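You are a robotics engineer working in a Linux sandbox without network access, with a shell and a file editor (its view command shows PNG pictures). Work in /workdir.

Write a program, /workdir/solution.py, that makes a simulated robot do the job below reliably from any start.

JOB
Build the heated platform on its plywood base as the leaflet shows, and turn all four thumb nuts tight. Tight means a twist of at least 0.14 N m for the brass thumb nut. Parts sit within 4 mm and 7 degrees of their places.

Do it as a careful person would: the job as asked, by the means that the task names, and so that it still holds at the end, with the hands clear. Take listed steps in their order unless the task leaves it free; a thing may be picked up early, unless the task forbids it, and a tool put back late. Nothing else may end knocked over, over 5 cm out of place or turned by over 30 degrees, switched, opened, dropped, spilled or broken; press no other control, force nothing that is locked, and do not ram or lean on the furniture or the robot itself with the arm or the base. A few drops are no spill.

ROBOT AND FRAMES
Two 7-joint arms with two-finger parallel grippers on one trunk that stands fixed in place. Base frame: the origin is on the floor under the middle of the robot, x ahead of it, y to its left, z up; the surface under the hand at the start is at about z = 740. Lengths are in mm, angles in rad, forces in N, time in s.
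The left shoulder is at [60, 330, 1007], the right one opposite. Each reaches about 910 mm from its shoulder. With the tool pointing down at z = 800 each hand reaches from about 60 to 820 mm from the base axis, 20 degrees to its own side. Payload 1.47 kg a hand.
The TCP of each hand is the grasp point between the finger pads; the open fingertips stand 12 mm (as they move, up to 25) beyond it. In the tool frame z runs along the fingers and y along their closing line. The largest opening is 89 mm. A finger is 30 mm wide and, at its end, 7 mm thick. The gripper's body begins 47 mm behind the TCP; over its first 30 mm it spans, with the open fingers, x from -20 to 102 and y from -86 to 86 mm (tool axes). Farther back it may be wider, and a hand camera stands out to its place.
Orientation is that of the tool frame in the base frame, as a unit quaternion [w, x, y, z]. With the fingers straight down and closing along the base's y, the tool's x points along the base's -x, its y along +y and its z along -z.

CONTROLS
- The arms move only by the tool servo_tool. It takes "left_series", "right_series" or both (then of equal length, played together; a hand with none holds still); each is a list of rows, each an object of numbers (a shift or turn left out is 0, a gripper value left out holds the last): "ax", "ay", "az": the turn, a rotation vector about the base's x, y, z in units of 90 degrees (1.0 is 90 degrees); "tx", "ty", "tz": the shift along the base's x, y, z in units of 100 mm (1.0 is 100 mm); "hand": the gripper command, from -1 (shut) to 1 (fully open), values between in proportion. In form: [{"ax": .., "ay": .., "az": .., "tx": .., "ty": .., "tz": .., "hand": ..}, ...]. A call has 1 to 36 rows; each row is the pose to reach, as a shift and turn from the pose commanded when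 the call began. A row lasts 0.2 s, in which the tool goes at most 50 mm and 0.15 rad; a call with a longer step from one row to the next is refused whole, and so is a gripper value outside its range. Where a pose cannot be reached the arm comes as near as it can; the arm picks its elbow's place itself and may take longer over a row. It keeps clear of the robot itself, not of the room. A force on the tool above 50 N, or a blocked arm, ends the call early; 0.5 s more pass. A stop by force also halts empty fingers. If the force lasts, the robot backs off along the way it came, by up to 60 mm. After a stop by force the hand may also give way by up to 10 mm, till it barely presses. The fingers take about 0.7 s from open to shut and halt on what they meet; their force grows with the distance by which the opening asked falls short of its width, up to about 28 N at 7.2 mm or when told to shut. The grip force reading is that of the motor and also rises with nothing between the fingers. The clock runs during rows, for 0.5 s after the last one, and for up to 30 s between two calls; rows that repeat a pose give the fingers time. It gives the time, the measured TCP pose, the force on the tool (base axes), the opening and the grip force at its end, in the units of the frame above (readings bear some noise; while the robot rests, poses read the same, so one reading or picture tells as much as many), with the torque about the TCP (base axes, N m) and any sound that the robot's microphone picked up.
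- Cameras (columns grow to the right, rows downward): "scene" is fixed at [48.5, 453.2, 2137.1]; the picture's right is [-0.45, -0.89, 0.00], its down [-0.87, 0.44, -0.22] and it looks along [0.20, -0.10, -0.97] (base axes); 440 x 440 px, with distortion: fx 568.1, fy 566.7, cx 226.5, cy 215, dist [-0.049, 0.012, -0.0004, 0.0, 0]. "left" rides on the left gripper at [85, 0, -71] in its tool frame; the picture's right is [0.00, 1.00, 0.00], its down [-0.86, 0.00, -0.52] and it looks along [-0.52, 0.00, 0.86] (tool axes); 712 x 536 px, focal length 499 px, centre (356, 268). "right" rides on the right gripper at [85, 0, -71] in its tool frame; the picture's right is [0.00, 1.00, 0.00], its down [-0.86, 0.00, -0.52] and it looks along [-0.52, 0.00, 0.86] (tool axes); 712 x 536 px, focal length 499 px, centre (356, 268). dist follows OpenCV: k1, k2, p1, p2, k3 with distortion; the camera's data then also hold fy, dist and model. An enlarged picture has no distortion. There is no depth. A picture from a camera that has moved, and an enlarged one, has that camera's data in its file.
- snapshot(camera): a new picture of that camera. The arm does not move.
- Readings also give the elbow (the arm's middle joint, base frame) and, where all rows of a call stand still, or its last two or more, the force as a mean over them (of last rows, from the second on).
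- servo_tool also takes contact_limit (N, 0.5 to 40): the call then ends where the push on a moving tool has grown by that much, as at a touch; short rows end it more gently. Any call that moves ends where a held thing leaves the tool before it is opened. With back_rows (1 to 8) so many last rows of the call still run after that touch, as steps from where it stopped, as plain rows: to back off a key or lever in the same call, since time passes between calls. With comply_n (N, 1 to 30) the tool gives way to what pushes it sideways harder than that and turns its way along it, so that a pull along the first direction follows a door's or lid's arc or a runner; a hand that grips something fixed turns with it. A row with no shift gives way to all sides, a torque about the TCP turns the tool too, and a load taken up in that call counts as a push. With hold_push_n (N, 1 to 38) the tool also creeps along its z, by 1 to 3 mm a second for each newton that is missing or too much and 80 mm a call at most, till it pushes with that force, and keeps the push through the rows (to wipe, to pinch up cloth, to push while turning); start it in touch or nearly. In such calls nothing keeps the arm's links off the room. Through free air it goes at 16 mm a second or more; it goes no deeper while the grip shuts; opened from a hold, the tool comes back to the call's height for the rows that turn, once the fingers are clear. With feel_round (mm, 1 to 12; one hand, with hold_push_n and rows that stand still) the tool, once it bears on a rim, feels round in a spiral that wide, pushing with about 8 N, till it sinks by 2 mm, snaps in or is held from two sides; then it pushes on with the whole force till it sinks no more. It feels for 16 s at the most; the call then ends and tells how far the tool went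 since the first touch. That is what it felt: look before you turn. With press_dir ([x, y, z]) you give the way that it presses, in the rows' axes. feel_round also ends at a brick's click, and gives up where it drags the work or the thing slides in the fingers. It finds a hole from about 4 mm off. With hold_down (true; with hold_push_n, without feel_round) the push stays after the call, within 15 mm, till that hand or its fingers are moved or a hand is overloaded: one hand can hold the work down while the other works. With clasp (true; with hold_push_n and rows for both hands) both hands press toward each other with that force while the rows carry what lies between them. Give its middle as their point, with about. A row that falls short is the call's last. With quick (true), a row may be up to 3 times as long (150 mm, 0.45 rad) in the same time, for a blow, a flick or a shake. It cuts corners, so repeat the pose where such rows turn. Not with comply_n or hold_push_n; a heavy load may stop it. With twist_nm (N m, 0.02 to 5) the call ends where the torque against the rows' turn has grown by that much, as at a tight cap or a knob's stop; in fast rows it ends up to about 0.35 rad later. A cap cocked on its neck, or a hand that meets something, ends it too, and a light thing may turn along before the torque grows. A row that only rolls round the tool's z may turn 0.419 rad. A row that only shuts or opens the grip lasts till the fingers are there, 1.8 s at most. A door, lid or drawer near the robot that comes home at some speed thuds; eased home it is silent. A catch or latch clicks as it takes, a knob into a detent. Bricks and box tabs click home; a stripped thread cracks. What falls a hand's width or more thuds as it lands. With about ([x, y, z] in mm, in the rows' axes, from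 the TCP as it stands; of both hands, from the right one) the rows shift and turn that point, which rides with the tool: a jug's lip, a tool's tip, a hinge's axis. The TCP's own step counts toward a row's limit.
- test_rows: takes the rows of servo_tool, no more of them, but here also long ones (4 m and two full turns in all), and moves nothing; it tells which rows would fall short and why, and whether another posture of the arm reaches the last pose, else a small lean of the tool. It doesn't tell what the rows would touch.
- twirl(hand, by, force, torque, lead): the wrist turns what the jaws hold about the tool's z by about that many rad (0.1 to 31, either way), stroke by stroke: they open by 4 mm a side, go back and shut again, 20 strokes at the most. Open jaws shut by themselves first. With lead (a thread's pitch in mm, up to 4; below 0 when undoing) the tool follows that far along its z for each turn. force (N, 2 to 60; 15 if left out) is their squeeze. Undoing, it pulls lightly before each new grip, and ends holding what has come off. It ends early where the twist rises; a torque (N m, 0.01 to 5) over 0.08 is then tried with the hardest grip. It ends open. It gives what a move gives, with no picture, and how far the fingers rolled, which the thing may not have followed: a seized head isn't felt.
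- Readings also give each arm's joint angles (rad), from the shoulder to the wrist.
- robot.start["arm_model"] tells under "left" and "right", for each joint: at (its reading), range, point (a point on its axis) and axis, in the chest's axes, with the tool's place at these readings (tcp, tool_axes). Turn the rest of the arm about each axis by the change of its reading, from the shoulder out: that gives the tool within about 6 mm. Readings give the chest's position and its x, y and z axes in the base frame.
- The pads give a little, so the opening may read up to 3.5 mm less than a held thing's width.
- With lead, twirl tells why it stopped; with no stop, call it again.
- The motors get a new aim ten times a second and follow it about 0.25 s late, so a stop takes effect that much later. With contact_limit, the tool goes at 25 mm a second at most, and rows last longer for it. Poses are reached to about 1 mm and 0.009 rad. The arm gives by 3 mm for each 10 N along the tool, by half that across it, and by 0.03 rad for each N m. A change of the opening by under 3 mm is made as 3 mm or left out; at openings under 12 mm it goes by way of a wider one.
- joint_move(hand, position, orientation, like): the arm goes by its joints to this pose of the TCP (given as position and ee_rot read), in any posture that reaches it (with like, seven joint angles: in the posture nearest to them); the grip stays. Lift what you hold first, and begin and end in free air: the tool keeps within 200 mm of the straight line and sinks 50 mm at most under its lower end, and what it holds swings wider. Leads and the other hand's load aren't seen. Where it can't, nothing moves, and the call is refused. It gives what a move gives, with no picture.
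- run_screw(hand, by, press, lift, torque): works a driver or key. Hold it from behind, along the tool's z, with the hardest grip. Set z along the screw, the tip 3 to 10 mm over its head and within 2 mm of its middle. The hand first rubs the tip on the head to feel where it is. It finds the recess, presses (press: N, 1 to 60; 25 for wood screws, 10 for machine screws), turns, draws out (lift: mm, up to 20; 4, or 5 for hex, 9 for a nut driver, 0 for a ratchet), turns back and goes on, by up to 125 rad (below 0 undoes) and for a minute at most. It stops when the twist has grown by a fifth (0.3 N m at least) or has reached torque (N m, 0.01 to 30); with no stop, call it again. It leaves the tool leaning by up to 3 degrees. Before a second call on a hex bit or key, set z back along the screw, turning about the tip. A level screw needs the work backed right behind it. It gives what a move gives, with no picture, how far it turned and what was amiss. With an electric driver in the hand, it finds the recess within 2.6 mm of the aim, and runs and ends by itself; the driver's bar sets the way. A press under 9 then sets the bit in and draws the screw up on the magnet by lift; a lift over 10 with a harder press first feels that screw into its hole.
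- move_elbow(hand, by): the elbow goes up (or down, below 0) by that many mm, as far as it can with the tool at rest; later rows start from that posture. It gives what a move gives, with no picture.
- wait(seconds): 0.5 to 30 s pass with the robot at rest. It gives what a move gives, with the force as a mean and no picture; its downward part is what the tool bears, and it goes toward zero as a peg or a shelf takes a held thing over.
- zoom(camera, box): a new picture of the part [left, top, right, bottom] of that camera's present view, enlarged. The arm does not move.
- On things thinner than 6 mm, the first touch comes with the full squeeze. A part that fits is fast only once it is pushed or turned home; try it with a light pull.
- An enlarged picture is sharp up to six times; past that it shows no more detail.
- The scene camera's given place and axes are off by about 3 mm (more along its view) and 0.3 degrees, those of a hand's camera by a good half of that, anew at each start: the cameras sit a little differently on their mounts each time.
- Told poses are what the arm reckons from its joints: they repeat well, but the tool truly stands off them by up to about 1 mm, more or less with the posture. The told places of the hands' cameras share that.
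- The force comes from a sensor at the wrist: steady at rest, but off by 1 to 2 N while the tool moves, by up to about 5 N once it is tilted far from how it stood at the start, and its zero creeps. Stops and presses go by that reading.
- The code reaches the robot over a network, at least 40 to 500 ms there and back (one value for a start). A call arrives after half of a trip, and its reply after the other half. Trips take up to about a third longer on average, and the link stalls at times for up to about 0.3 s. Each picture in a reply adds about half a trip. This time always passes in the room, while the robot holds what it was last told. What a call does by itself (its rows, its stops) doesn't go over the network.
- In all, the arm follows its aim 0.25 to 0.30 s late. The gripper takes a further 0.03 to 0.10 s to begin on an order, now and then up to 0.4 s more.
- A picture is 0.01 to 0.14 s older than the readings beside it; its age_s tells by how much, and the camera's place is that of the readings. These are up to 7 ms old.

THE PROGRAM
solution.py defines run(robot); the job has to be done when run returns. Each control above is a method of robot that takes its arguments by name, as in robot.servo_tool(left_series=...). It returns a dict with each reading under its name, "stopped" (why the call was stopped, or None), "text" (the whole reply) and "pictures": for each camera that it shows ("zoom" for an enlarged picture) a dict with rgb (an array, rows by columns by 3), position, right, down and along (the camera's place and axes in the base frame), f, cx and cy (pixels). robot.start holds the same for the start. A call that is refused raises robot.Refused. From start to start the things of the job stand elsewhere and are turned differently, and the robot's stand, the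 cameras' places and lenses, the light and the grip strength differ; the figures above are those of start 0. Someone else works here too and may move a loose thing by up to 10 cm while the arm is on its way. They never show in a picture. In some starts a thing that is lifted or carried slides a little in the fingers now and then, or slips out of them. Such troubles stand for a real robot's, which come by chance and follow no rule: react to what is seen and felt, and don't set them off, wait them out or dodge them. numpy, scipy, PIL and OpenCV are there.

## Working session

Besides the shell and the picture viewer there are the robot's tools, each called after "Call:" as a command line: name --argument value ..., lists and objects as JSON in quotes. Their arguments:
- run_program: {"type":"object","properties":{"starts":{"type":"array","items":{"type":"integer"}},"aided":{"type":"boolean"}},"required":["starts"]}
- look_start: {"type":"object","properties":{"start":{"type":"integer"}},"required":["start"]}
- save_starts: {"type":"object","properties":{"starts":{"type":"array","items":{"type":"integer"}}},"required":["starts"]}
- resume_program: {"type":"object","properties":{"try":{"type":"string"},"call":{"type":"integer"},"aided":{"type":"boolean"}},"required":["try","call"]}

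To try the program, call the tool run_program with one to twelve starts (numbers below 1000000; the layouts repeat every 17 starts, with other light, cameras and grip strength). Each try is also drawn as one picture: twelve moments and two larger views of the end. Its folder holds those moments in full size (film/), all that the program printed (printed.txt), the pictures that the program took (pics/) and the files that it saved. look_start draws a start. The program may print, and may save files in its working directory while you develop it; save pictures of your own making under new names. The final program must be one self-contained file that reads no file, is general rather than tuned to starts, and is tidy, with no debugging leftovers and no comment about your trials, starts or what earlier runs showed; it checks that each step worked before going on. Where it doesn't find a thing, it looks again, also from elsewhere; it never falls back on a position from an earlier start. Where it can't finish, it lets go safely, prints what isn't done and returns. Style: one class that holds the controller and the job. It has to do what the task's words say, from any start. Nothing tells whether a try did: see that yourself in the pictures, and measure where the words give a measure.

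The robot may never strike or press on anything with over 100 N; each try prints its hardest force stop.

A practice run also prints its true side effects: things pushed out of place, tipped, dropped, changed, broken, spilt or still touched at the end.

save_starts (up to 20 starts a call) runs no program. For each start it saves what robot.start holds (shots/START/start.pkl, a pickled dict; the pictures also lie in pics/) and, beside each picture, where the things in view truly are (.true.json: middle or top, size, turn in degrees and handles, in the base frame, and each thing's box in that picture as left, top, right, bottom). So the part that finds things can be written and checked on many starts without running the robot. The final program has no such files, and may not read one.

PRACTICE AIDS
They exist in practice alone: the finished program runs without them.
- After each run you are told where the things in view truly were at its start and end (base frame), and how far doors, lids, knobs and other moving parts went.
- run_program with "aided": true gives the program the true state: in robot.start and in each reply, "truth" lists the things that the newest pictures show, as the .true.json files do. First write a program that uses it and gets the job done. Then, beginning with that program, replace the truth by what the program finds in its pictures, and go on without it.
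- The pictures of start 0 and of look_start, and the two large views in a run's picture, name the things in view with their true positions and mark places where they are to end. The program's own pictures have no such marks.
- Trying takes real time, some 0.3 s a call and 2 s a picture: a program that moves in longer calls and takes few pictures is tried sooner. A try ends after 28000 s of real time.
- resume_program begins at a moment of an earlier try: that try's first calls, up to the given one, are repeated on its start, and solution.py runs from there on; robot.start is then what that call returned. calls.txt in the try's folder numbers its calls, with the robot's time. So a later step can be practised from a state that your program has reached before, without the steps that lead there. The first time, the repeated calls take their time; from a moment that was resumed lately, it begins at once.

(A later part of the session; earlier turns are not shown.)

View /workdir/tmp/m0.png

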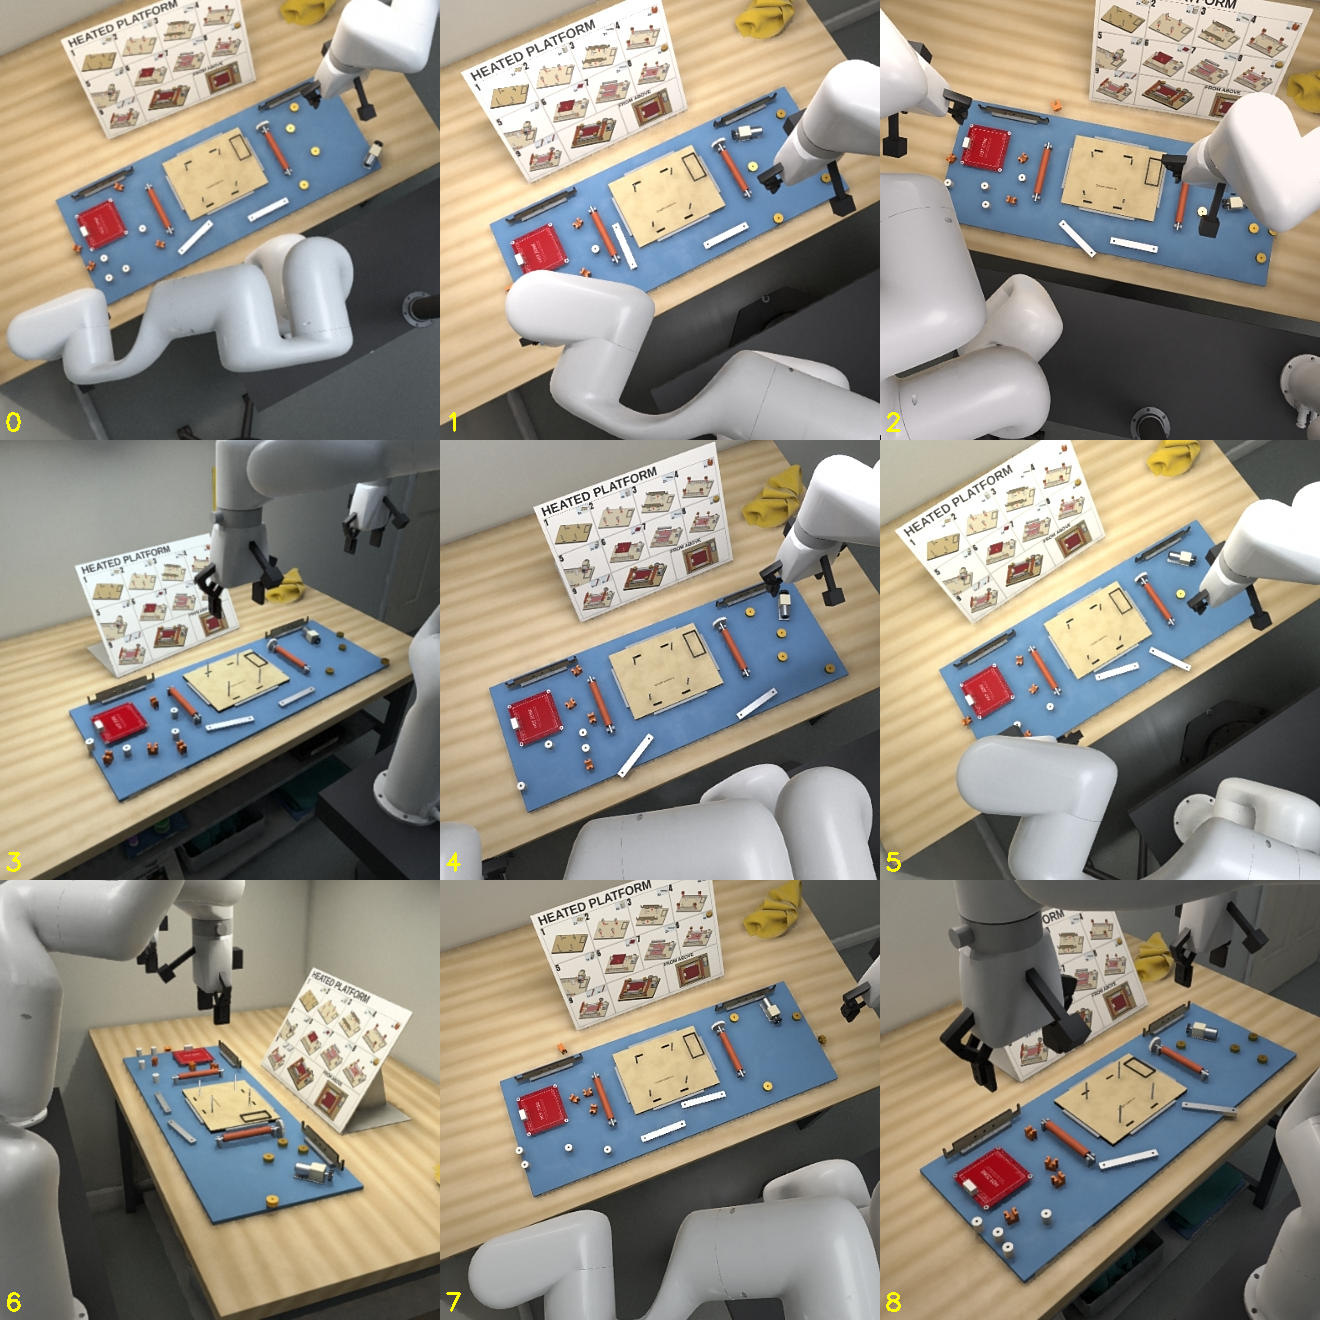

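View /workdir/tmp/m1.png

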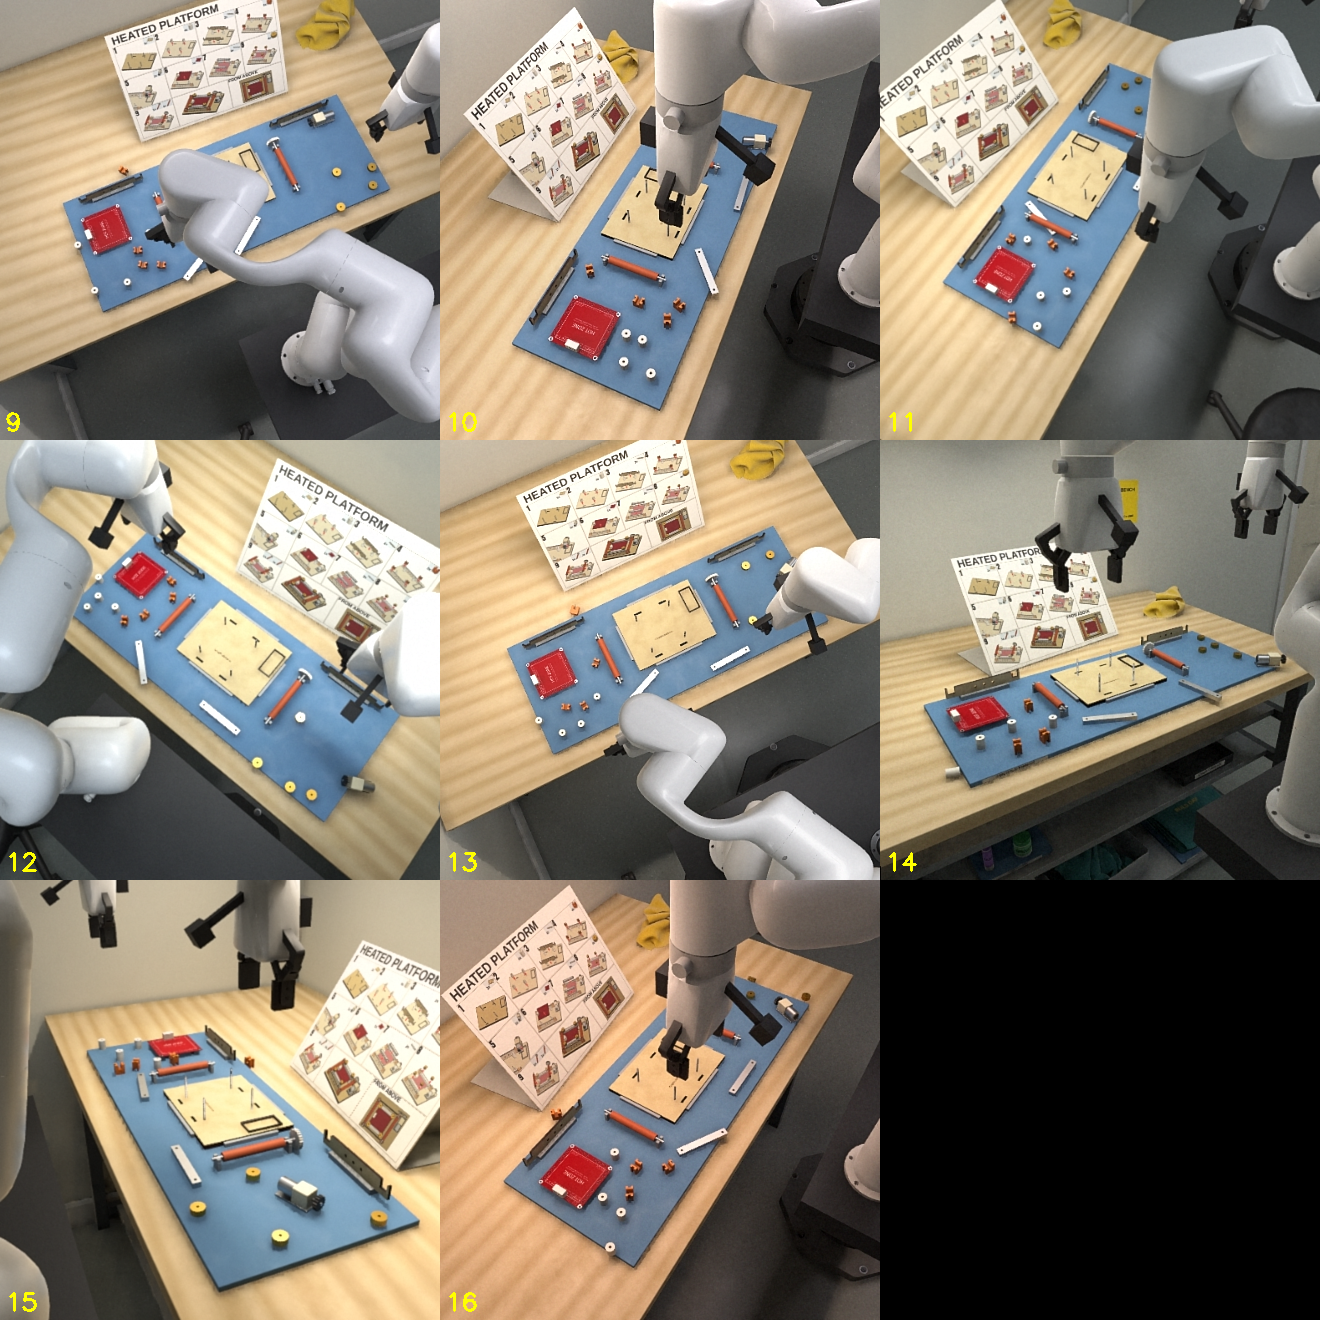

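```bash
cd /workdir; python3 - <<'E'
import json
for s in range(17):
    t={}
    for c in ('scene','left','right'):
        for x in json.load(open(f'/workdir/shots/{s}/pics/000_{c}.true.json'))['things']:
            t[(x['name'],tuple(x['centre']))]=x
    t=list(t.values())
    h=[x for x in t if x['name']=='platform heater'][0]
    ox,oy=h['centre'][0]-439,h['centre'][1]-600
    out=f'{s} off({ox:.0f},{oy:.0f}) hy{h["yaw"]:.0f} n={len(t)}\n'
    for nm in ['bearing block','nylon spacer','clamp bar','roller motor']:
        out+='   '+nm[:7]+': '+' '.join(f"({x['centre'][0]-ox:.0f},{x['centre'][1]-oy:.0f},{x['centre'][2]:.0f} y{x['yaw']:.0f}"+(f" T{x['tilt']}" if x['tilt'] else '')+')' for x in t if x['name']==nm)+'\n'
    oth=[x for x in t if x['name'] not in ['bearing block','nylon spacer','clamp bar','roller motor','platform heater']]
    if s in (0,5,12): out+='   '+' '.join(f"{x['name'][:6]}({x['centre'][0]-ox:.0f},{x['centre'][1]-oy:.0f},{x['centre'][2]:.0f} y{x['yaw']:.0f})" for x in oth)+'\n'
    print(out,end='')
E
cat > solution.py <<'E'
import numpy as np, cv2, pickle
from scipy.spatial.transform import Rotation as Rot
def run(robot):
    st=robot.start
    def save(r,name):
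        for c,p in r['pictures'].items():
            cv2.imwrite(f'{name}_{c}.png',p['rgb'][...,::-1])
        pickle.dump(r,open(name+'.pkl','wb'))
    r=robot.zoom(camera='scene',box=[55,0,265,140]); save(r,'z0')
    print(r['text'])
    # right hand: turn camera to face the leaflet
    def go(hand,dp,rv=(0,0,0)):
        dp=np.array(dp,float); rv=np.array(rv,float)
        n=int(max(np.linalg.norm(dp)/45,np.linalg.norm(rv)/0.14))+1
        rows=[dict(tx=dp[0]*k/n/100,ty=dp[1]*k/n/100,tz=dp[2]*k/n/100,ax=rv[0]*k/n/(np.pi/2),ay=rv[1]*k/n/(np.pi/2),az=rv[2]*k/n/(np.pi/2)) for k in range(1,n+1)]
        r=robot.servo_tool(**{hand+'_series':rows}); print(r['text']); print(r['pictures'].keys()); return r
    r=go('left',[250,-430,30],(0,-0.25,0)); 
    r=robot.snapshot(camera='left'); save(r,'s1')
    for i in range(3):
        for j in range(3):
            r=robot.zoom(camera='left',box=[100+i*170,130+j*130,100+i*170+180,130+j*130+140]); save(r,f'l{i}{j}')
    print(r['text'], {k:(v if k!='rgb' else v.shape) for k,v in r['pictures']['zoom'].items()})
E
```

```text
0 off(0,0) hy-90 n=16
   bearing: (505,521,761 y44) (355,665,761 y-53) (411,678,761 y46) (327,491,761 y-133)
   nylon s: (357,628,761 y17) (310,591,761 y28) (308,637,761 y-30) (381,513,761 y33)
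   clamp b: (304,407,755 y-72) (285,214,755 y-90)
   roller : (291,-90,765 y-147)
   platfo(531,552,767 y-90) idler (408,455,769 y-90) platfo(531,28,767 y-90) geared(413,125,769 y-90)
1 off(100,-50) hy-90 n=16
   bearing: (458,497,761 y-62) (349,528,761 y32) (391,691,746 y180 T90) (334,706,750 y-81 T90)
   nylon s: (350,618,761 y-146) (304,567,761 y-57) (289,635,761 y-90) (386,486,761 y173)
   clamp b: (366,426,755 y177) (285,214,755 y-90)
   roller : (479,52,765 y-17)
2 off(0,-100) hy-90 n=16
   bearing: (579,463,746 y-54 T90) (397,673,761 y-33) (431,507,761 y147) (329,510,761 y87)
   nylon s: (338,663,761 y170) (348,577,761 y77) (384,497,761 y-87) (306,564,761 y88)
   clamp b: (273,343,755 y-123) (285,214,755 y-90)
   roller : (428,-1,765 y17)
3 off(100,100) hy-90 n=16
   bearing: (453,507,761 y-2) (351,660,761 y-44) (323,575,761 y-120) (293,525,761 y0)
   nylon s: (393,487,761 y123) (405,677,761 y-157) (333,517,761 y165) (346,621,761 y39)
   clamp b: (299,400,755 y-107) (285,214,755 y-90)
   roller : (463,-4,765 y77)
4 off(50,0) hy-90 n=16
   bearing: (506,478,761 y-72) (436,517,761 y108) (386,484,761 y178) (293,525,761 y0)
   nylon s: (306,671,761 y146) (367,590,761 y-96) (328,519,761 y29) (362,513,761 y104)
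   clamp b: (273,426,755 y-60) (273,133,755 y102)
   roller : (468,-41,765 y-116)
5 off(150,0) hy-90 n=16
   bearing: (462,495,761 y151) (401,676,761 y87) (296,570,761 y98) (383,501,761 y112)
   nylon s: (328,576,761 y85) (337,664,761 y92) (304,622,761 y2) (324,488,761 y31)
   clamp b: (313,306,755 y-105) (270,179,755 y31)
   roller : (475,4,765 y135)
   platfo(531,552,767 y-90) idler (408,455,769 y-90) platfo(531,28,767 y-90) geared(414,125,769 y-90)
6 off(100,-100) hy-90 n=16
   bearing: (467,498,761 y127) (413,525,761 y-82) (393,704,746 y174 T90) (327,595,761 y64)
   nylon s: (302,483,761 y-105) (302,678,761 y65) (344,674,761 y29) (289,585,761 y-90)
   clamp b: (285,352,755 y-90) (287,202,755 y-78)
   roller : (474,-47,765 y-134)
7 off(100,100) hy-90 n=16
   bearing: (579,510,750 y18 T90) (394,486,761 y-30) (439,485,761 y-94) (435,520,761 y-138)
   nylon s: (361,675,761 y170) (289,487,761 y23) (325,672,761 y-24) (326,568,761 y141)
   clamp b: (285,352,755 y-90) (322,235,755 y85)
   roller : (476,-20,765 y93)
8 off(100,-100) hy-90 n=16
   bearing: (472,489,761 y-179) (388,510,761 y-154) (353,525,761 y-96) (350,627,761 y-105)
   nylon s: (335,663,761 y-177) (374,675,761 y-44) (303,668,761 y171) (309,588,761 y28)
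   clamp b: (302,404,755 y63) (281,194,755 y35)
   roller : (447,4,765 y-64)
9 off(100,50) hy-90 n=16
   bearing: (573,507,751 y38) (318,550,761 y-124) (357,548,761 y71) (300,509,761 y-118)
   nylon s: (304,677,761 y5) (385,507,761 y-92) (426,677,761 y150) (292,599,761 y8)
   clamp b: (272,422,755 y-61) (285,287,755 y127)
   roller : (497,-21,765 y-2)
10 off(100,50) hy-90 n=16
   bearing: (488,491,761 y127) (294,491,761 y-20) (368,515,761 y-179) (303,529,761 y-67)
   nylon s: (341,635,761 y-90) (328,585,761 y111) (289,635,761 y-90) (360,586,761 y179)
   clamp b: (273,397,755 y-51) (269,170,755 y-85)
   roller : (283,2,765 y108)
11 off(200,50) hy-90 n=16
   bearing: (473,525,761 y-90) (368,674,761 y126) (314,533,761 y174) (382,491,761 y-17)
   nylon s: (437,510,761 y-98) (340,607,761 y-124) (296,573,761 y-34) (311,666,761 y-94)
   clamp b: (445,443,755 y158) (285,214,755 y-90)
   roller : (309,-63,765 y-175)
12 off(0,0) hy-90 n=16
   bearing: (473,525,761 y-90) (441,493,761 y-147) (363,515,761 y-1) (321,542,761 y35)
   nylon s: (327,635,761 y-14) (364,671,761 y49) (289,635,761 y-90) (332,582,761 y-128)
   clamp b: (270,440,755 y50) (285,214,755 y-90)
   roller : (360,-108,764 y25 T13)
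   platfo(531,552,767 y-90) idler (408,455,769 y-90) platfo(531,28,767 y-90) geared(413,125,769 y-90)
13 off(200,-50) hy-90 n=16
   bearing: (570,480,746 y-130 T90) (327,560,761 y-173) (413,489,761 y-46) (344,602,761 y-121)
   nylon s: (333,522,761 y-40) (342,675,761 y-144) (289,635,761 y-90) (289,585,761 y-90)
   clamp b: (307,409,755 y-67) (275,179,755 y-87)
   roller : (421,-65,765 y25)
14 off(150,50) hy-90 n=16
   bearing: (567,482,751 y98) (408,503,761 y174) (289,580,761 y-16) (293,525,761 y0)
   nylon s: (300,694,747 y-18 T90) (355,562,761 y-66) (326,490,761 y-166) (338,630,761 y62)
   clamp b: (282,387,755 y66) (268,155,755 y-170)
   roller : (268,-93,765 y145)
15 off(50,-50) hy-90 n=16
   bearing: (565,465,751 y-81) (413,525,761 y-82) (330,530,761 y-116) (293,525,761 y0)
   nylon s: (366,642,761 y24) (311,594,761 y114) (373,517,761 y-146) (289,672,761 y-115)
   clamp b: (317,435,755 y-101) (301,145,755 y88)
   roller : (421,0,765 y-158)
16 off(100,50) hy-90 n=16
   bearing: (567,507,751 y-136) (302,493,761 y-113) (353,525,761 y-96) (332,577,761 y124)
   nylon s: (300,679,761 y-108) (403,525,761 y120) (366,612,761 y-98) (321,618,761 y-34)
   clamp b: (277,407,755 y-120) (285,214,755 y-90)
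   roller : (292,-34,765 y-116)
```

Call:
run_program --starts '[0]' --aided true

```text
start 0: the program ran to its end; ended at 5 s after 12 calls; force stops 0; side effects: none; picture: runs/003_start0/film.png
truly, at the start (base frame, mm): platform wall middle [531.0, 552.0, 767.0], turned -90.0 degrees; clamp bar middle [304.0, 407.0, 755.0], turned -72.0 degrees; idler roller middle [408.0, 455.0, 769.0], turned -90.0 degrees; platform wall middle [531.0, 28.0, 767.0], turned -90.0 degrees; clamp bar middle [285.0, 214.0, 755.0], turned -90.0 degrees; geared roller middle [413.0, 125.0, 769.0], turned -90.0 degrees; nylon spacer middle [357.0, 628.0, 761.0], turned 17.0 degrees; bearing block middle [505.0, 521.0, 761.0], turned 44.0 degrees; nylon spacer middle [310.0, 591.0, 761.0], turned 28.0 degrees; bearing block middle [355.0, 665.0, 761.0], turned -53.0 degrees; nylon spacer middle [308.0, 637.0, 761.0], turned -30.0 degrees; bearing block middle [411.0, 678.0, 761.0], turned 46.0 degrees; nylon spacer middle [381.0, 513.0, 761.0], turned 33.0 degrees; bearing block middle [327.0, 491.0, 761.0], turned -133.0 degrees; platform heater middle [439.0, 600.0, 768.0], turned -90.0 degrees; roller motor middle [291.0, -90.0, 765.0], turned -147.0 degrees
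truly, at the end (base frame, mm): platform wall middle [531.0, 552.0, 767.0], turned -90.0 degrees; clamp bar middle [304.0, 407.0, 755.0], turned -72.0 degrees; idler roller middle [408.0, 455.0, 769.0], turned -90.0 degrees; platform wall middle [531.0, 28.0, 767.0], turned -90.0 degrees; clamp bar middle [285.0, 214.0, 755.0], turned -90.0 degrees; geared roller middle [413.0, 125.0, 769.0], turned -90.0 degrees; nylon spacer middle [357.0, 628.0, 761.0], turned 17.0 degrees; bearing block middle [505.0, 521.0, 761.0], turned 44.0 degrees; nylon spacer middle [310.0, 591.0, 761.0], turned 28.0 degrees; bearing block middle [355.0, 665.0, 761.0], turned -53.0 degrees; nylon spacer middle [308.0, 637.0, 761.0], turned -30.0 degrees; bearing block middle [411.0, 678.0, 761.0], turned 46.0 degrees; nylon spacer middle [381.0, 513.0, 761.0], turned 33.0 degrees; bearing block middle [327.0, 491.0, 761.0], turned -133.0 degrees; platform heater middle [439.0, 600.0, 768.0], turned -90.0 degrees; roller motor middle [291.0, -90.0, 765.0], turned -147.0 degrees
2.07 times; it has an f, cx and cy of its own
time_s: 3.4
left_position: [436.7, 279.5, 1034.3]
left_ee_rot: [0.124, 0.0, 0.992, 0.0]
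left_force: [0.1, 0.6, -0.6]
left_wrist_torque: [-0.07, 0.0, -0.03]
left_opening: 88.8
left_finger_force: 0.1
left_joint angles: [-0.932, -0.852, 0.799, 2.368, 0.675, 1.239, 2.716]
left_elbow: [-27.1, 150.1, 1227.9]
right_position: [390.4, 30.6, 1064.0]
right_ee_rot: [0.0, -0.001, 1.0, 0.0]
right_force: [-0.2, 0.1, -0.1]
right_wrist_torque: [-0.02, -0.04, 0.0]
right_opening: 88.8
right_finger_force: 0.1
right_joint angles: [0.752, 0.033, 0.079, 1.724, -0.002, 1.386, -2.313]
right_elbow: [102.1, -284.7, 1298.1]
left joints allow a turn about the tool's z of: [6.283, -0.698]
chest position: [-0.1, -0.0, 1006.9]
chest axes: [[1.0, -0.0001, 0.0], [0.0001, 1.0, 0.0], [0.0, 0.0, 1.0]]
dict_keys([])
3.83 times; it has an f, cx and cy of its own {'position': array([ 336.5,  281.4, 1081. ]), 'right': array([ 0.0019,  1.    , -0.    ]), 'down': array([ 0.7025, -0.0013,  0.7116]), 'along': array([ 0.7116, -0.0013, -0.7025]), 'f': 1908.9, 'cx': -310.2, 'cy': -467.1, 'age_s': 0.02, 'rgb': (536, 712, 3)}
```

```bash
cd /workdir; ls -R runs/003_start0 | head -80; cat runs/003_start0/calls.txt | cut -c1-200
```

```text
runs/003_start0:
calls.txt
film
film.png
l00.pkl
l00_zoom.png
l01.pkl
l01_zoom.png
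l02.pkl
l02_zoom.png
l10.pkl
l10_zoom.png
l11.pkl
l11_zoom.png
l12.pkl
l12_zoom.png
l20.pkl
l20_zoom.png
l21.pkl
l21_zoom.png
l22.pkl
l22_zoom.png
pics
printed.txt
s1.pkl
s1_left.png
solution.py
z0.pkl
z0_zoom.png

runs/003_start0/film:
00_0s.png
01_0s.png
02_0s.png
03_0s.png
04_0s.png
05_0s.png
06_5s.png
07_5s.png
08_5s.png
09_5s.png
10_5s.png
11_5s.png

runs/003_start0/pics:
000_left.json
000_left.png
000_right.json
000_right.png
000_scene.json
000_scene.png
001_zoom.json
001_zoom.png
003_left.json
003_left.png
004_zoom.json
004_zoom.png
005_zoom.json
005_zoom.png
006_zoom.json
006_zoom.png
007_zoom.json
007_zoom.png
008_zoom.json
008_zoom.png
009_zoom.json
009_zoom.png
010_zoom.json
010_zoom.png
011_zoom.json
011_zoom.png
012_zoom.json
012_zoom.png
1 0.2 s zoom
2 3.4 s servo_tool
3 3.5 s snapshot
4 3.6 s zoom
5 3.8 s zoom
6 3.9 s zoom
7 4.0 s zoom
8 4.2 s zoom
9 4.3 s zoom
10 4.5 s zoom
11 4.6 s zoom
12 4.8 s zoom
```

View /workdir/runs/003_start0/film.png

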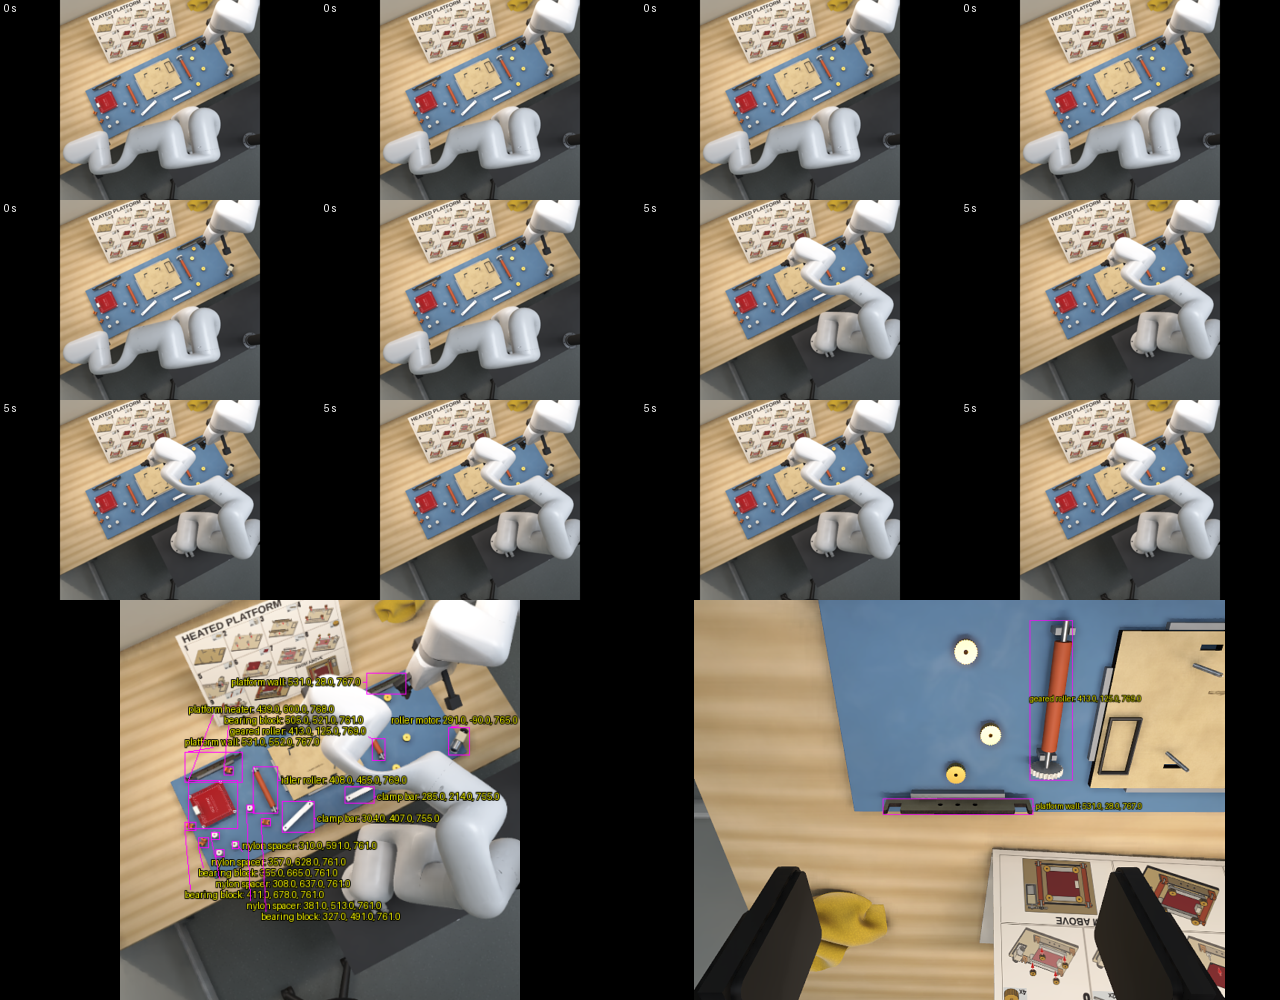

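```bash
cd /workdir; python3 -c "
import cv2
im=cv2.imread('runs/003_start0/s1_left.png'); cv2.imwrite('tmp/a.png',im[::-1,::-1])"; cat runs/003_start0/printed.txt | head -30; python3 -c "
import pickle
d=pickle.load(open('/workdir/runs/003_start0/s1.pkl','rb')); print(d.keys()); print(d['truth'][:2] if isinstance(d['truth'],list) else d['truth'])"
```

```text
2.07 times; it has an f, cx and cy of its own
time_s: 3.4
left_position: [436.7, 279.5, 1034.3]
left_ee_rot: [0.124, 0.0, 0.992, 0.0]
left_force: [0.1, 0.6, -0.6]
left_wrist_torque: [-0.07, 0.0, -0.03]
left_opening: 88.8
left_finger_force: 0.1
left_joint angles: [-0.932, -0.852, 0.799, 2.368, 0.675, 1.239, 2.716]
left_elbow: [-27.1, 150.1, 1227.9]
right_position: [390.4, 30.6, 1064.0]
right_ee_rot: [0.0, -0.001, 1.0, 0.0]
right_force: [-0.2, 0.1, -0.1]
right_wrist_torque: [-0.02, -0.04, 0.0]
right_opening: 88.8
right_finger_force: 0.1
right_joint angles: [0.752, 0.033, 0.079, 1.724, -0.002, 1.386, -2.313]
right_elbow: [102.1, -284.7, 1298.1]
left joints allow a turn about the tool's z of: [6.283, -0.698]
chest position: [-0.1, -0.0, 1006.9]
chest axes: [[1.0, -0.0001, 0.0], [0.0001, 1.0, 0.0], [0.0, 0.0, 1.0]]
dict_keys([])
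3.83 times; it has an f, cx and cy of its own {'position': array([ 336.5,  281.4, 1081. ]), 'right': array([ 0.0019,  1.    , -0.    ]), 'down': array([ 0.7025, -0.0013,  0.7116]), 'along': array([ 0.7116, -0.0013, -0.7025]), 'f': 1908.9, 'cx': -310.2, 'cy': -467.1, 'age_s': 0.02, 'rgb': (536, 712, 3)}
dict_keys(['stopped', 'text', 'taken', 'truth', 'pictures'])
[{'name': 'platform wall', 'centre': [531.0, 552.0, 767.0], 'size': [168.0, 5.0, 33.0], 'yaw': -90.0, 'tilt': 0, 'foot_top_z': [751.0, 784.0]}, {'name': 'clamp bar', 'centre': [304.0, 407.0, 755.0], 'size': [108.0, 14.0, 10.0], 'yaw': -72.0, 'tilt': 0, 'foot_top_z': [750.0, 760.0]}]
```

View /workdir/tmp/a.png

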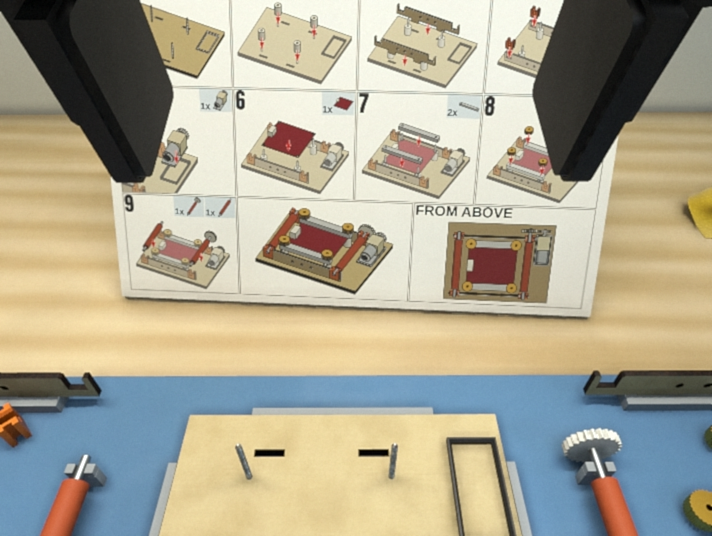

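```bash
cd /workdir; cat > tmp/base.py <<'E'
import numpy as np, cv2, pickle
from scipy.spatial.transform import Rotation as Rot
DOWN=np.array([[-1.,0,0],[0,1,0],[0,0,-1]])
def Rz(a): return Rot.from_rotvec([0,0,a]).as_matrix()
def Ry(a): return Rot.from_rotvec([0,a,0]).as_matrix()
def Rx(a): return Rot.from_rotvec([a,0,0]).as_matrix()
class Dev:
    def __init__(s,robot):
        s.r=robot; s.st=dict(robot.start); s.n=0
    def upd(s,r):
        s.st.update({k:v for k,v in r.items() if k!='pictures'}); return r
    def pos(s,h): return np.array(s.st[h+'_position'],float)
    def rot(s,h):
        w,x,y,z=s.st[h+'_ee_rot']; return Rot.from_quat([x,y,z,w]).as_matrix()
    def go(s,h,p=None,R=None,hand=None,step=45,**kw):
        dp=np.zeros(3) if p is None else np.array(p,float)-s.pos(h)
        rv=np.zeros(3) if R is None else Rot.from_matrix(R@s.rot(h).T).as_rotvec()
        n=int(max(np.linalg.norm(dp)/step,np.linalg.norm(rv)/0.14))+1
        rows=[]
        for k in list(range(1,n+1))+[n]:
            a=dp*k/n/100; b=rv*k/n/(np.pi/2)
            row=dict(tx=a[0],ty=a[1],tz=a[2],ax=b[0],ay=b[1],az=b[2])
            if hand is not None: row['hand']=hand
            rows.append(row)
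        r=s.upd(s.r.servo_tool(**{h+'_series':rows},**kw))
        print('go',h,p,'->',r[h+'_position'],r[h+'_ee_rot'],r['stopped'],r[h+'_joint angles'])
        return r
    def snap(s,h,name):
        r=s.r.snapshot(camera=h); pickle.dump(r,open(name+'.pkl','wb')); return list(r['pictures'].values())[0]
    def zoom(s,h,box,name):
        r=s.r.zoom(camera=h,box=[int(b) for b in box]); pickle.dump(r,open(name+'.pkl','wb')); return r['pictures']['zoom']
def proj(c,P):
    d=np.array(P,float)-c['position']; z=d@c['along']
    return np.stack([c['cx']+c['f']*(d@c['right'])/z,c['cy']+c['f']*(d@c['down'])/z],-1)
E
cat tmp/base.py > solution.py; cat >> solution.py <<'E'
def run(robot):
    d=Dev(robot)
    d.go('right',[430,290,1000],Ry(-0.55)@DOWN)
    c=d.snap('right','a0')
    k=0
    for y in (400,290,180):
        for z,x in ((1060,520),(970,480)):
            d.go('right',[x,y,z],Ry(-0.45)@DOWN)
            d.snap('right',f'b{k}'); k+=1
E
```

```text
(no output)
```

Call:
run_program --starts '[0]'

```text
start 0: the program ran to its end; ended at 11 s after 14 calls; force stops 0; side effects: none; picture: runs/004_start0/film.png
truly, at the start (base frame, mm): platform wall middle [531.0, 552.0, 767.0], turned -90.0 degrees; clamp bar middle [304.0, 407.0, 755.0], turned -72.0 degrees; idler roller middle [408.0, 455.0, 769.0], turned -90.0 degrees; platform wall middle [531.0, 28.0, 767.0], turned -90.0 degrees; clamp bar middle [285.0, 214.0, 755.0], turned -90.0 degrees; geared roller middle [413.0, 125.0, 769.0], turned -90.0 degrees; nylon spacer middle [357.0, 628.0, 761.0], turned 17.0 degrees; bearing block middle [505.0, 521.0, 761.0], turned 44.0 degrees; nylon spacer middle [310.0, 591.0, 761.0], turned 28.0 degrees; bearing block middle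 [355.0, 665.0, 761.0], turned -53.0 degrees; nylon spacer middle [308.0, 637.0, 761.0], turned -30.0 degrees; bearing block middle [411.0, 678.0, 761.0], turned 46.0 degrees; nylon spacer middle [381.0, 513.0, 761.0], turned 33.0 degrees; bearing block middle [327.0, 491.0, 761.0], turned -133.0 degrees; platform heater middle [439.0, 600.0, 768.0], turned -90.0 degrees; roller motor middle [291.0, -90.0, 765.0], turned -147.0 degrees
truly, at the end (base frame, mm): platform wall middle [531.0, 552.0, 767.0], turned -90.0 degrees; clamp bar middle [304.0, 407.0, 755.0], turned -72.0 degrees; idler roller middle [408.0, 455.0, 769.0], turned -90.0 degrees; platform wall middle [531.0, 28.0, 767.0], turned -90.0 degrees; clamp bar middle [285.0, 214.0, 755.0], turned -90.0 degrees; geared roller middle [413.0, 125.0, 769.0], turned -90.0 degrees; nylon spacer middle [357.0, 628.0, 761.0], turned 17.0 degrees; bearing block middle [505.0, 521.0, 761.0], turned 44.0 degrees; nylon spacer middle [310.0, 591.0, 761.0], turned 28.0 degrees; bearing block middle [355.0, 665.0, 761.0], turned -53.0 degrees; nylon spacer middle [308.0, 637.0, 761.0], turned -30.0 degrees; bearing block middle [411.0, 678.0, 761.0], turned 46.0 degrees; nylon spacer middle [381.0, 513.0, 761.0], turned 33.0 degrees; bearing block middle [327.0, 491.0, 761.0], turned -133.0 degrees; platform heater middle [439.0, 600.0, 768.0], turned -90.0 degrees; roller motor middle [291.0, -90.0, 765.0], turned -147.0 degrees
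go right [430, 290, 1000] -> [429.1, 289.2, 1001.1] [0.27, 0.001, 0.963, 0.001] None [1.127, 0.761, 0.098, 0.977, -0.607, 1.244, -1.794]
go right [520, 400, 1060] -> [447.0, 309.7, 1011.0] [0.263, 0.0, 0.965, 0.001] None [1.19, 1.056, -0.068, 0.44, -0.428, 1.433, -1.965]
go right [480, 400, 970] -> [447.7, 309.2, 1010.5] [0.262, 0.0, 0.965, 0.001] None [1.218, 1.042, -0.185, 0.473, -0.323, 1.408, -1.983]
go right [520, 290, 1060] -> [450.8, 307.4, 1012.3] [0.26, 0.001, 0.966, 0.003] None [1.237, 1.045, -0.297, 0.471, -0.213, 1.401, -2.012]
go right [480, 290, 970] -> [480.5, 289.7, 969.5] [0.222, -0.001, 0.975, -0.001] None [1.211, 1.002, -0.346, 0.663, -0.099, 1.279, -2.072]
go right [520, 180, 1060] -> [519.6, 180.2, 1060.9] [0.223, 0.0, 0.975, -0.001] None [1.183, 0.569, -0.367, 1.15, -0.168, 1.171, -2.199]
go right [480, 180, 970] -> [480.2, 180.1, 969.6] [0.224, 0.001, 0.975, 0.001] None [1.306, 0.499, -0.407, 1.518, -0.227, 0.908, -2.053]
```

```bash
cd /workdir; cat > tmp/show.py <<'E'
import sys,pickle,cv2,numpy as np
# usage: show.py out cols scale rot files...
out,cols,scale,rot=sys.argv[1],int(sys.argv[2]),float(sys.argv[3]),int(sys.argv[4])
ims=[]
for f in sys.argv[5:]:
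    if f.endswith('.pkl'):
        d=pickle.load(open(f,'rb')); 
        im=(list(d['pictures'].values())[0] if 'pictures' in d else d)['rgb'][...,::-1]
    else: im=cv2.imread(f)
    if rot: im=im[::-1,::-1]
    im=cv2.resize(np.ascontiguousarray(im),None,fx=scale,fy=scale,interpolation=cv2.INTER_AREA if scale<1 else cv2.INTER_CUBIC)
    cv2.putText(im,f.split('/')[-1][:-4],(3,14),0,0.5,(0,255,0),1)
    ims.append(im)
H=max(i.shape[0] for i in ims);W=max(i.shape[1] for i in ims)
ims=[np.pad(i,((0,H-i.shape[0]),(0,W-i.shape[1]),(0,0))) for i in ims]
while len(ims)%cols: ims.append(ims[0]*0)
cv2.imwrite(out,np.vstack([np.hstack(ims[i:i+cols]) for i in range(0,len(ims),cols)]))
E
python3 tmp/show.py tmp/a.png 2 1 1 runs/004_start0/{a0,b3,b4,b5}.pkl
```

```text
(no output)
```

View /workdir/tmp/a.png

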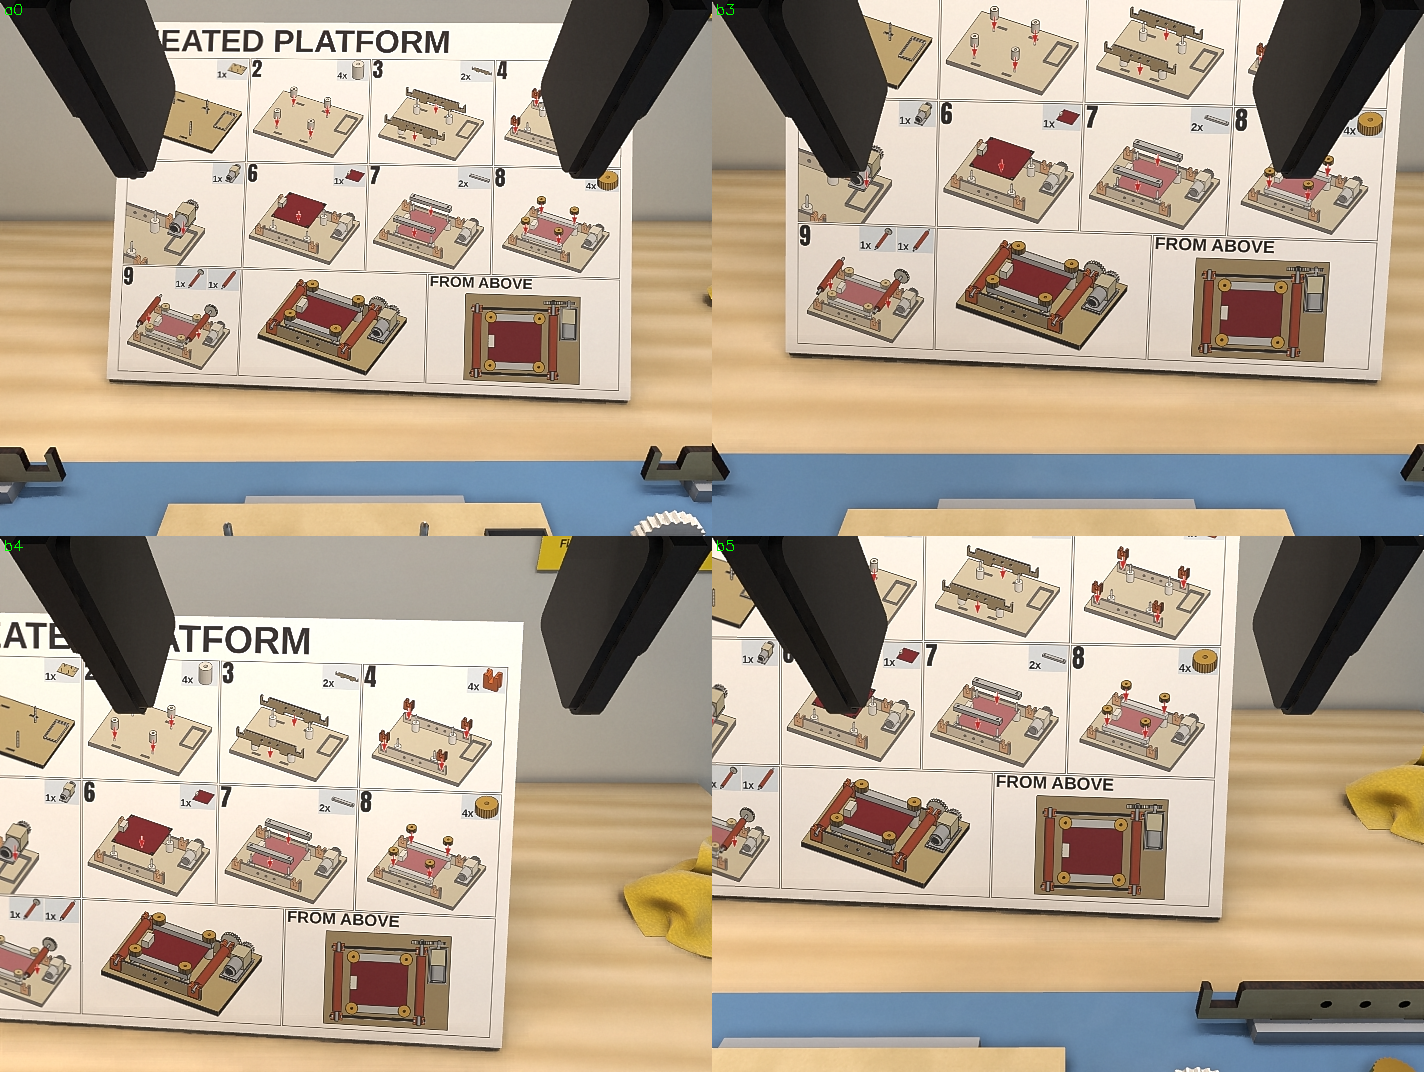

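```bash
cd /workdir; cat tmp/base.py > solution.py; cat >> solution.py <<'E'
def run(robot):
    d=Dev(robot)
    def zr(x0,y0,x1,y1,name): d.zoom('right',[711-x1,535-y1,711-x0,535-y0],name)
    d.go('right',[430,290,1000],Ry(-0.55)@DOWN)
    zr(115,160,260,270,'p5'); zr(115,265,260,375,'p9'); zr(240,55,380,165,'p2'); zr(365,55,505,165,'p3')
    d.go('right',[480,290,970],Ry(-0.45)@DOWN)
    zr(220,100,385,230,'p6'); zr(225,220,440,360,'pf');zr(440,240,640,375,'pa')
    d.go('right',[520,180,1060],Ry(-0.45)@DOWN)
    zr(360,125,505,255,'p4'); zr(210,250,365,375,'p7'); zr(350,255,505,380,'p8')
    def look(h,P,name,tilt=0.0,yaw=0.0,dist=200,w=130):
        R=Rz(yaw)@Ry(tilt)@DOWN
        along=R@np.array([-0.52,0,0.855]); down=R@np.array([-0.855,0,-0.52])
        cam=np.array(P)-(along-0.15*down)*dist
        d.go(h,cam-R@np.array([85,0,-71]),R)
        c=d.snap(h,name)
        u,v=proj(c,P); d.zoom(h,[max(u-w,0),max(v-w*.75,0),min(u+w,712),min(v+w*.75,536)],name+'z')
    look('right',[420,290,760],'base',0.4,0,300,220)
    look('right',[531,28,767],'wall',-0.2,0,260,200)
    look('right',[480,125,767],'gear',0,0,220,90)
    look('right',[350,125,767],'crad',0,0,220,70)
    look('right',[291,-90,765],'motor',0.4,0,220,110)
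    look('right',[291,-90,765],'motor2',-0.1,0,220,110)
    look('right',[291,-90,765],'motor3',-0.1,-1.5,220,110)
    look('right',[400,40,755],'nut',-0.1,0,220,70)
    d.go('right',[390,-100,1050],DOWN)
    look('left',[439,600,768],'heater',0,0,230,170)
    look('left',[327,491,761],'block',0,0,200,60)
    look('left',[327,491,761],'block2',0.4,0,200,60)
    look('left',[505,521,761],'block3',-0.2,0.75,200,60)
    look('left',[505,521,761],'block4',-0.2,-0.75,200,60)
    look('left',[304,407,755],'bar',0,0,220,150)
E
```

```text
(no output)
```

Call:
run_program --starts '[0]'

```text
start 0: the program ran to its end; ended at 42 s after 56 calls; force stops 0; side effects: none; picture: runs/005_start0/film.png
truly, at the start (base frame, mm): platform wall middle [531.0, 552.0, 767.0], turned -90.0 degrees; clamp bar middle [304.0, 407.0, 755.0], turned -72.0 degrees; idler roller middle [408.0, 455.0, 769.0], turned -90.0 degrees; platform wall middle [531.0, 28.0, 767.0], turned -90.0 degrees; clamp bar middle [285.0, 214.0, 755.0], turned -90.0 degrees; geared roller middle [413.0, 125.0, 769.0], turned -90.0 degrees; nylon spacer middle [357.0, 628.0, 761.0], turned 17.0 degrees; bearing block middle [505.0, 521.0, 761.0], turned 44.0 degrees; nylon spacer middle [310.0, 591.0, 761.0], turned 28.0 degrees; bearing block middle [355.0, 665.0, 761.0], turned -53.0 degrees; nylon spacer middle [308.0, 637.0, 761.0], turned -30.0 degrees; bearing block middle [411.0, 678.0, 761.0], turned 46.0 degrees; nylon spacer middle [381.0, 513.0, 761.0], turned 33.0 degrees; bearing block middle [327.0, 491.0, 761.0], turned -133.0 degrees; platform heater middle [439.0, 600.0, 768.0], turned -90.0 degrees; roller motor middle [291.0, -90.0, 765.0], turned -147.0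 degrees
truly, at the end (base frame, mm): platform wall middle [531.0, 552.0, 767.0], turned -90.0 degrees; clamp bar middle [304.0, 407.0, 755.0], turned -72.0 degrees; idler roller middle [408.0, 455.0, 769.0], turned -90.0 degrees; platform wall middle [531.0, 28.0, 767.0], turned -90.0 degrees; clamp bar middle [285.0, 214.0, 755.0], turned -90.0 degrees; geared roller middle [413.0, 125.0, 769.0], turned -90.0 degrees; nylon spacer middle [357.0, 628.0, 761.0], turned 17.0 degrees; bearing block middle [505.0, 521.0, 761.0], turned 44.0 degrees; nylon spacer middle [310.0, 591.0, 761.0], turned 28.0 degrees; bearing block middle [355.0, 665.0, 761.0], turned -53.0 degrees; nylon spacer middle [308.0, 637.0, 761.0], turned -30.0 degrees; bearing block middle [411.0, 678.0, 761.0], turned 46.0 degrees; nylon spacer middle [381.0, 513.0, 761.0], turned 33.0 degrees; bearing block middle [327.0, 491.0, 761.0], turned -133.0 degrees; platform heater middle [439.0, 600.0, 768.0], turned -90.0 degrees; roller motor middle [291.0, -90.0, 765.0], turned -147.0 degrees
, 0.001, 0.974, 0.001] None [1.047, 0.977, 0.124, 0.674, -0.525, 1.309, -1.943]
go right [520, 180, 1060] -> [519.4, 179.9, 1060.9] [0.222, -0.001, 0.975, -0.001] None [0.846, 0.555, 0.162, 1.129, -0.48, 1.234, -2.059]
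go right [471.39198288 290.         965.07547323] -> [505.5, 212.1, 1033.4] [0.103, 0.0, 0.995, 0.001] None [0.908, 0.977, 0.154, 0.412, -0.298, 1.635, -2.192]
go right [480.39329405  28.         931.81125186] -> [480.6, 27.2, 931.6] [0.099, 0.0, 0.995, -0.002] None [0.445, 0.216, 0.325, 1.932, -0.271, 0.88, -2.224]
go right [478.815 125.    901.26 ] -> [478.6, 124.9, 901.2] [0.001, 0.001, 1.0, -0.001] None [0.553, 0.59, 0.368, 1.456, -0.223, 1.138, -2.182]
go right [348.815 125.    901.26 ] -> [348.8, 125.5, 901.4] [0.002, 0.0, 1.0, 0.001] None [0.592, 0.321, 0.459, 1.864, -0.169, 0.993, -2.019]
go right [342.19184936 -90.         889.12310979] -> [342.1, -89.9, 888.7] [-0.201, -0.001, 0.98, 0.002] None [0.222, 0.037, 0.356, 2.218, 0.22, 1.237, -2.674]
go right [276.41728555 -90.         898.47095663] -> [276.5, -89.7, 898.6] [0.049, 0.0, 0.999, -0.001] None [0.403, -0.518, 0.478, 2.704, 0.208, 0.852, -2.442]
go right [289.96845959 -75.45381544 898.47095663] -> [289.7, -76.1, 898.9] [0.036, 0.681, 0.731, -0.034] None [-0.009, -0.431, 0.848, 2.519, 0.291, 1.007, -1.028]
go right [385.41728555  40.         888.47095663] -> [386.1, 40.2, 888.3] [0.05, -0.001, 0.999, 0.0] None [0.024, 0.202, 0.88, 2.133, -0.314, 0.841, -2.047]
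go right [390, -100, 1050] -> [389.7, -100.4, 1050.0] [0.002, 0.003, 1.0, 0.002] None [-0.155, -0.346, 0.651, 2.073, 0.213, 1.347, -2.719]
go left [433.8975 600.     911.59  ] -> [433.9, 599.6, 911.5] [0.0, 0.0, 1.0, 0.0] None [-1.058, 0.038, 0.435, 2.168, -0.019, 0.939, 2.531]
go left [333.65 491.   876.6 ] -> [332.8, 491.7, 876.3] [0.001, 0.0, 1.0, 0.0] None [-0.983, -0.435, 0.456, 2.702, 0.25, 0.848, 2.412]
go left [378.14181598 491.         864.88501893] -> [379.1, 490.5, 865.4] [-0.199, -0.001, 0.98, -0.002] None [-1.052, 0.08, 0.681, 2.251, -0.197, 1.213, 2.883]
go left [492.96464596 509.78790679 875.61684745] -> [492.8, 509.6, 875.7] [0.093, -0.363, 0.926, 0.038] None [1.138, 0.675, -1.578, 2.307, 0.871, 0.826, 2.908]
go left [492.96464596 532.21209321 875.61684745] -> [493.1, 532.5, 875.2] [0.092, 0.362, 0.927, -0.035] None [0.651, 0.293, -1.204, 2.189, 0.616, 0.883, 1.457]
go left [302.815 407.    889.26 ] -> [302.5, 406.9, 889.9] [0.001, 0.002, 1.0, 0.001] None [1.908, 1.058, -2.262, 2.808, 0.775, 1.283, 2.169]
```

```bash
cd /workdir; python3 tmp/show.py tmp/a.png 2 1 1 runs/005_start0/{p3,p4,p5,p6}.pkl;python3 tmp/show.py tmp/b.png 2 1 1 runs/005_start0/{p7,p9,pf,pa}.pkl
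```

```text
(no output)
```

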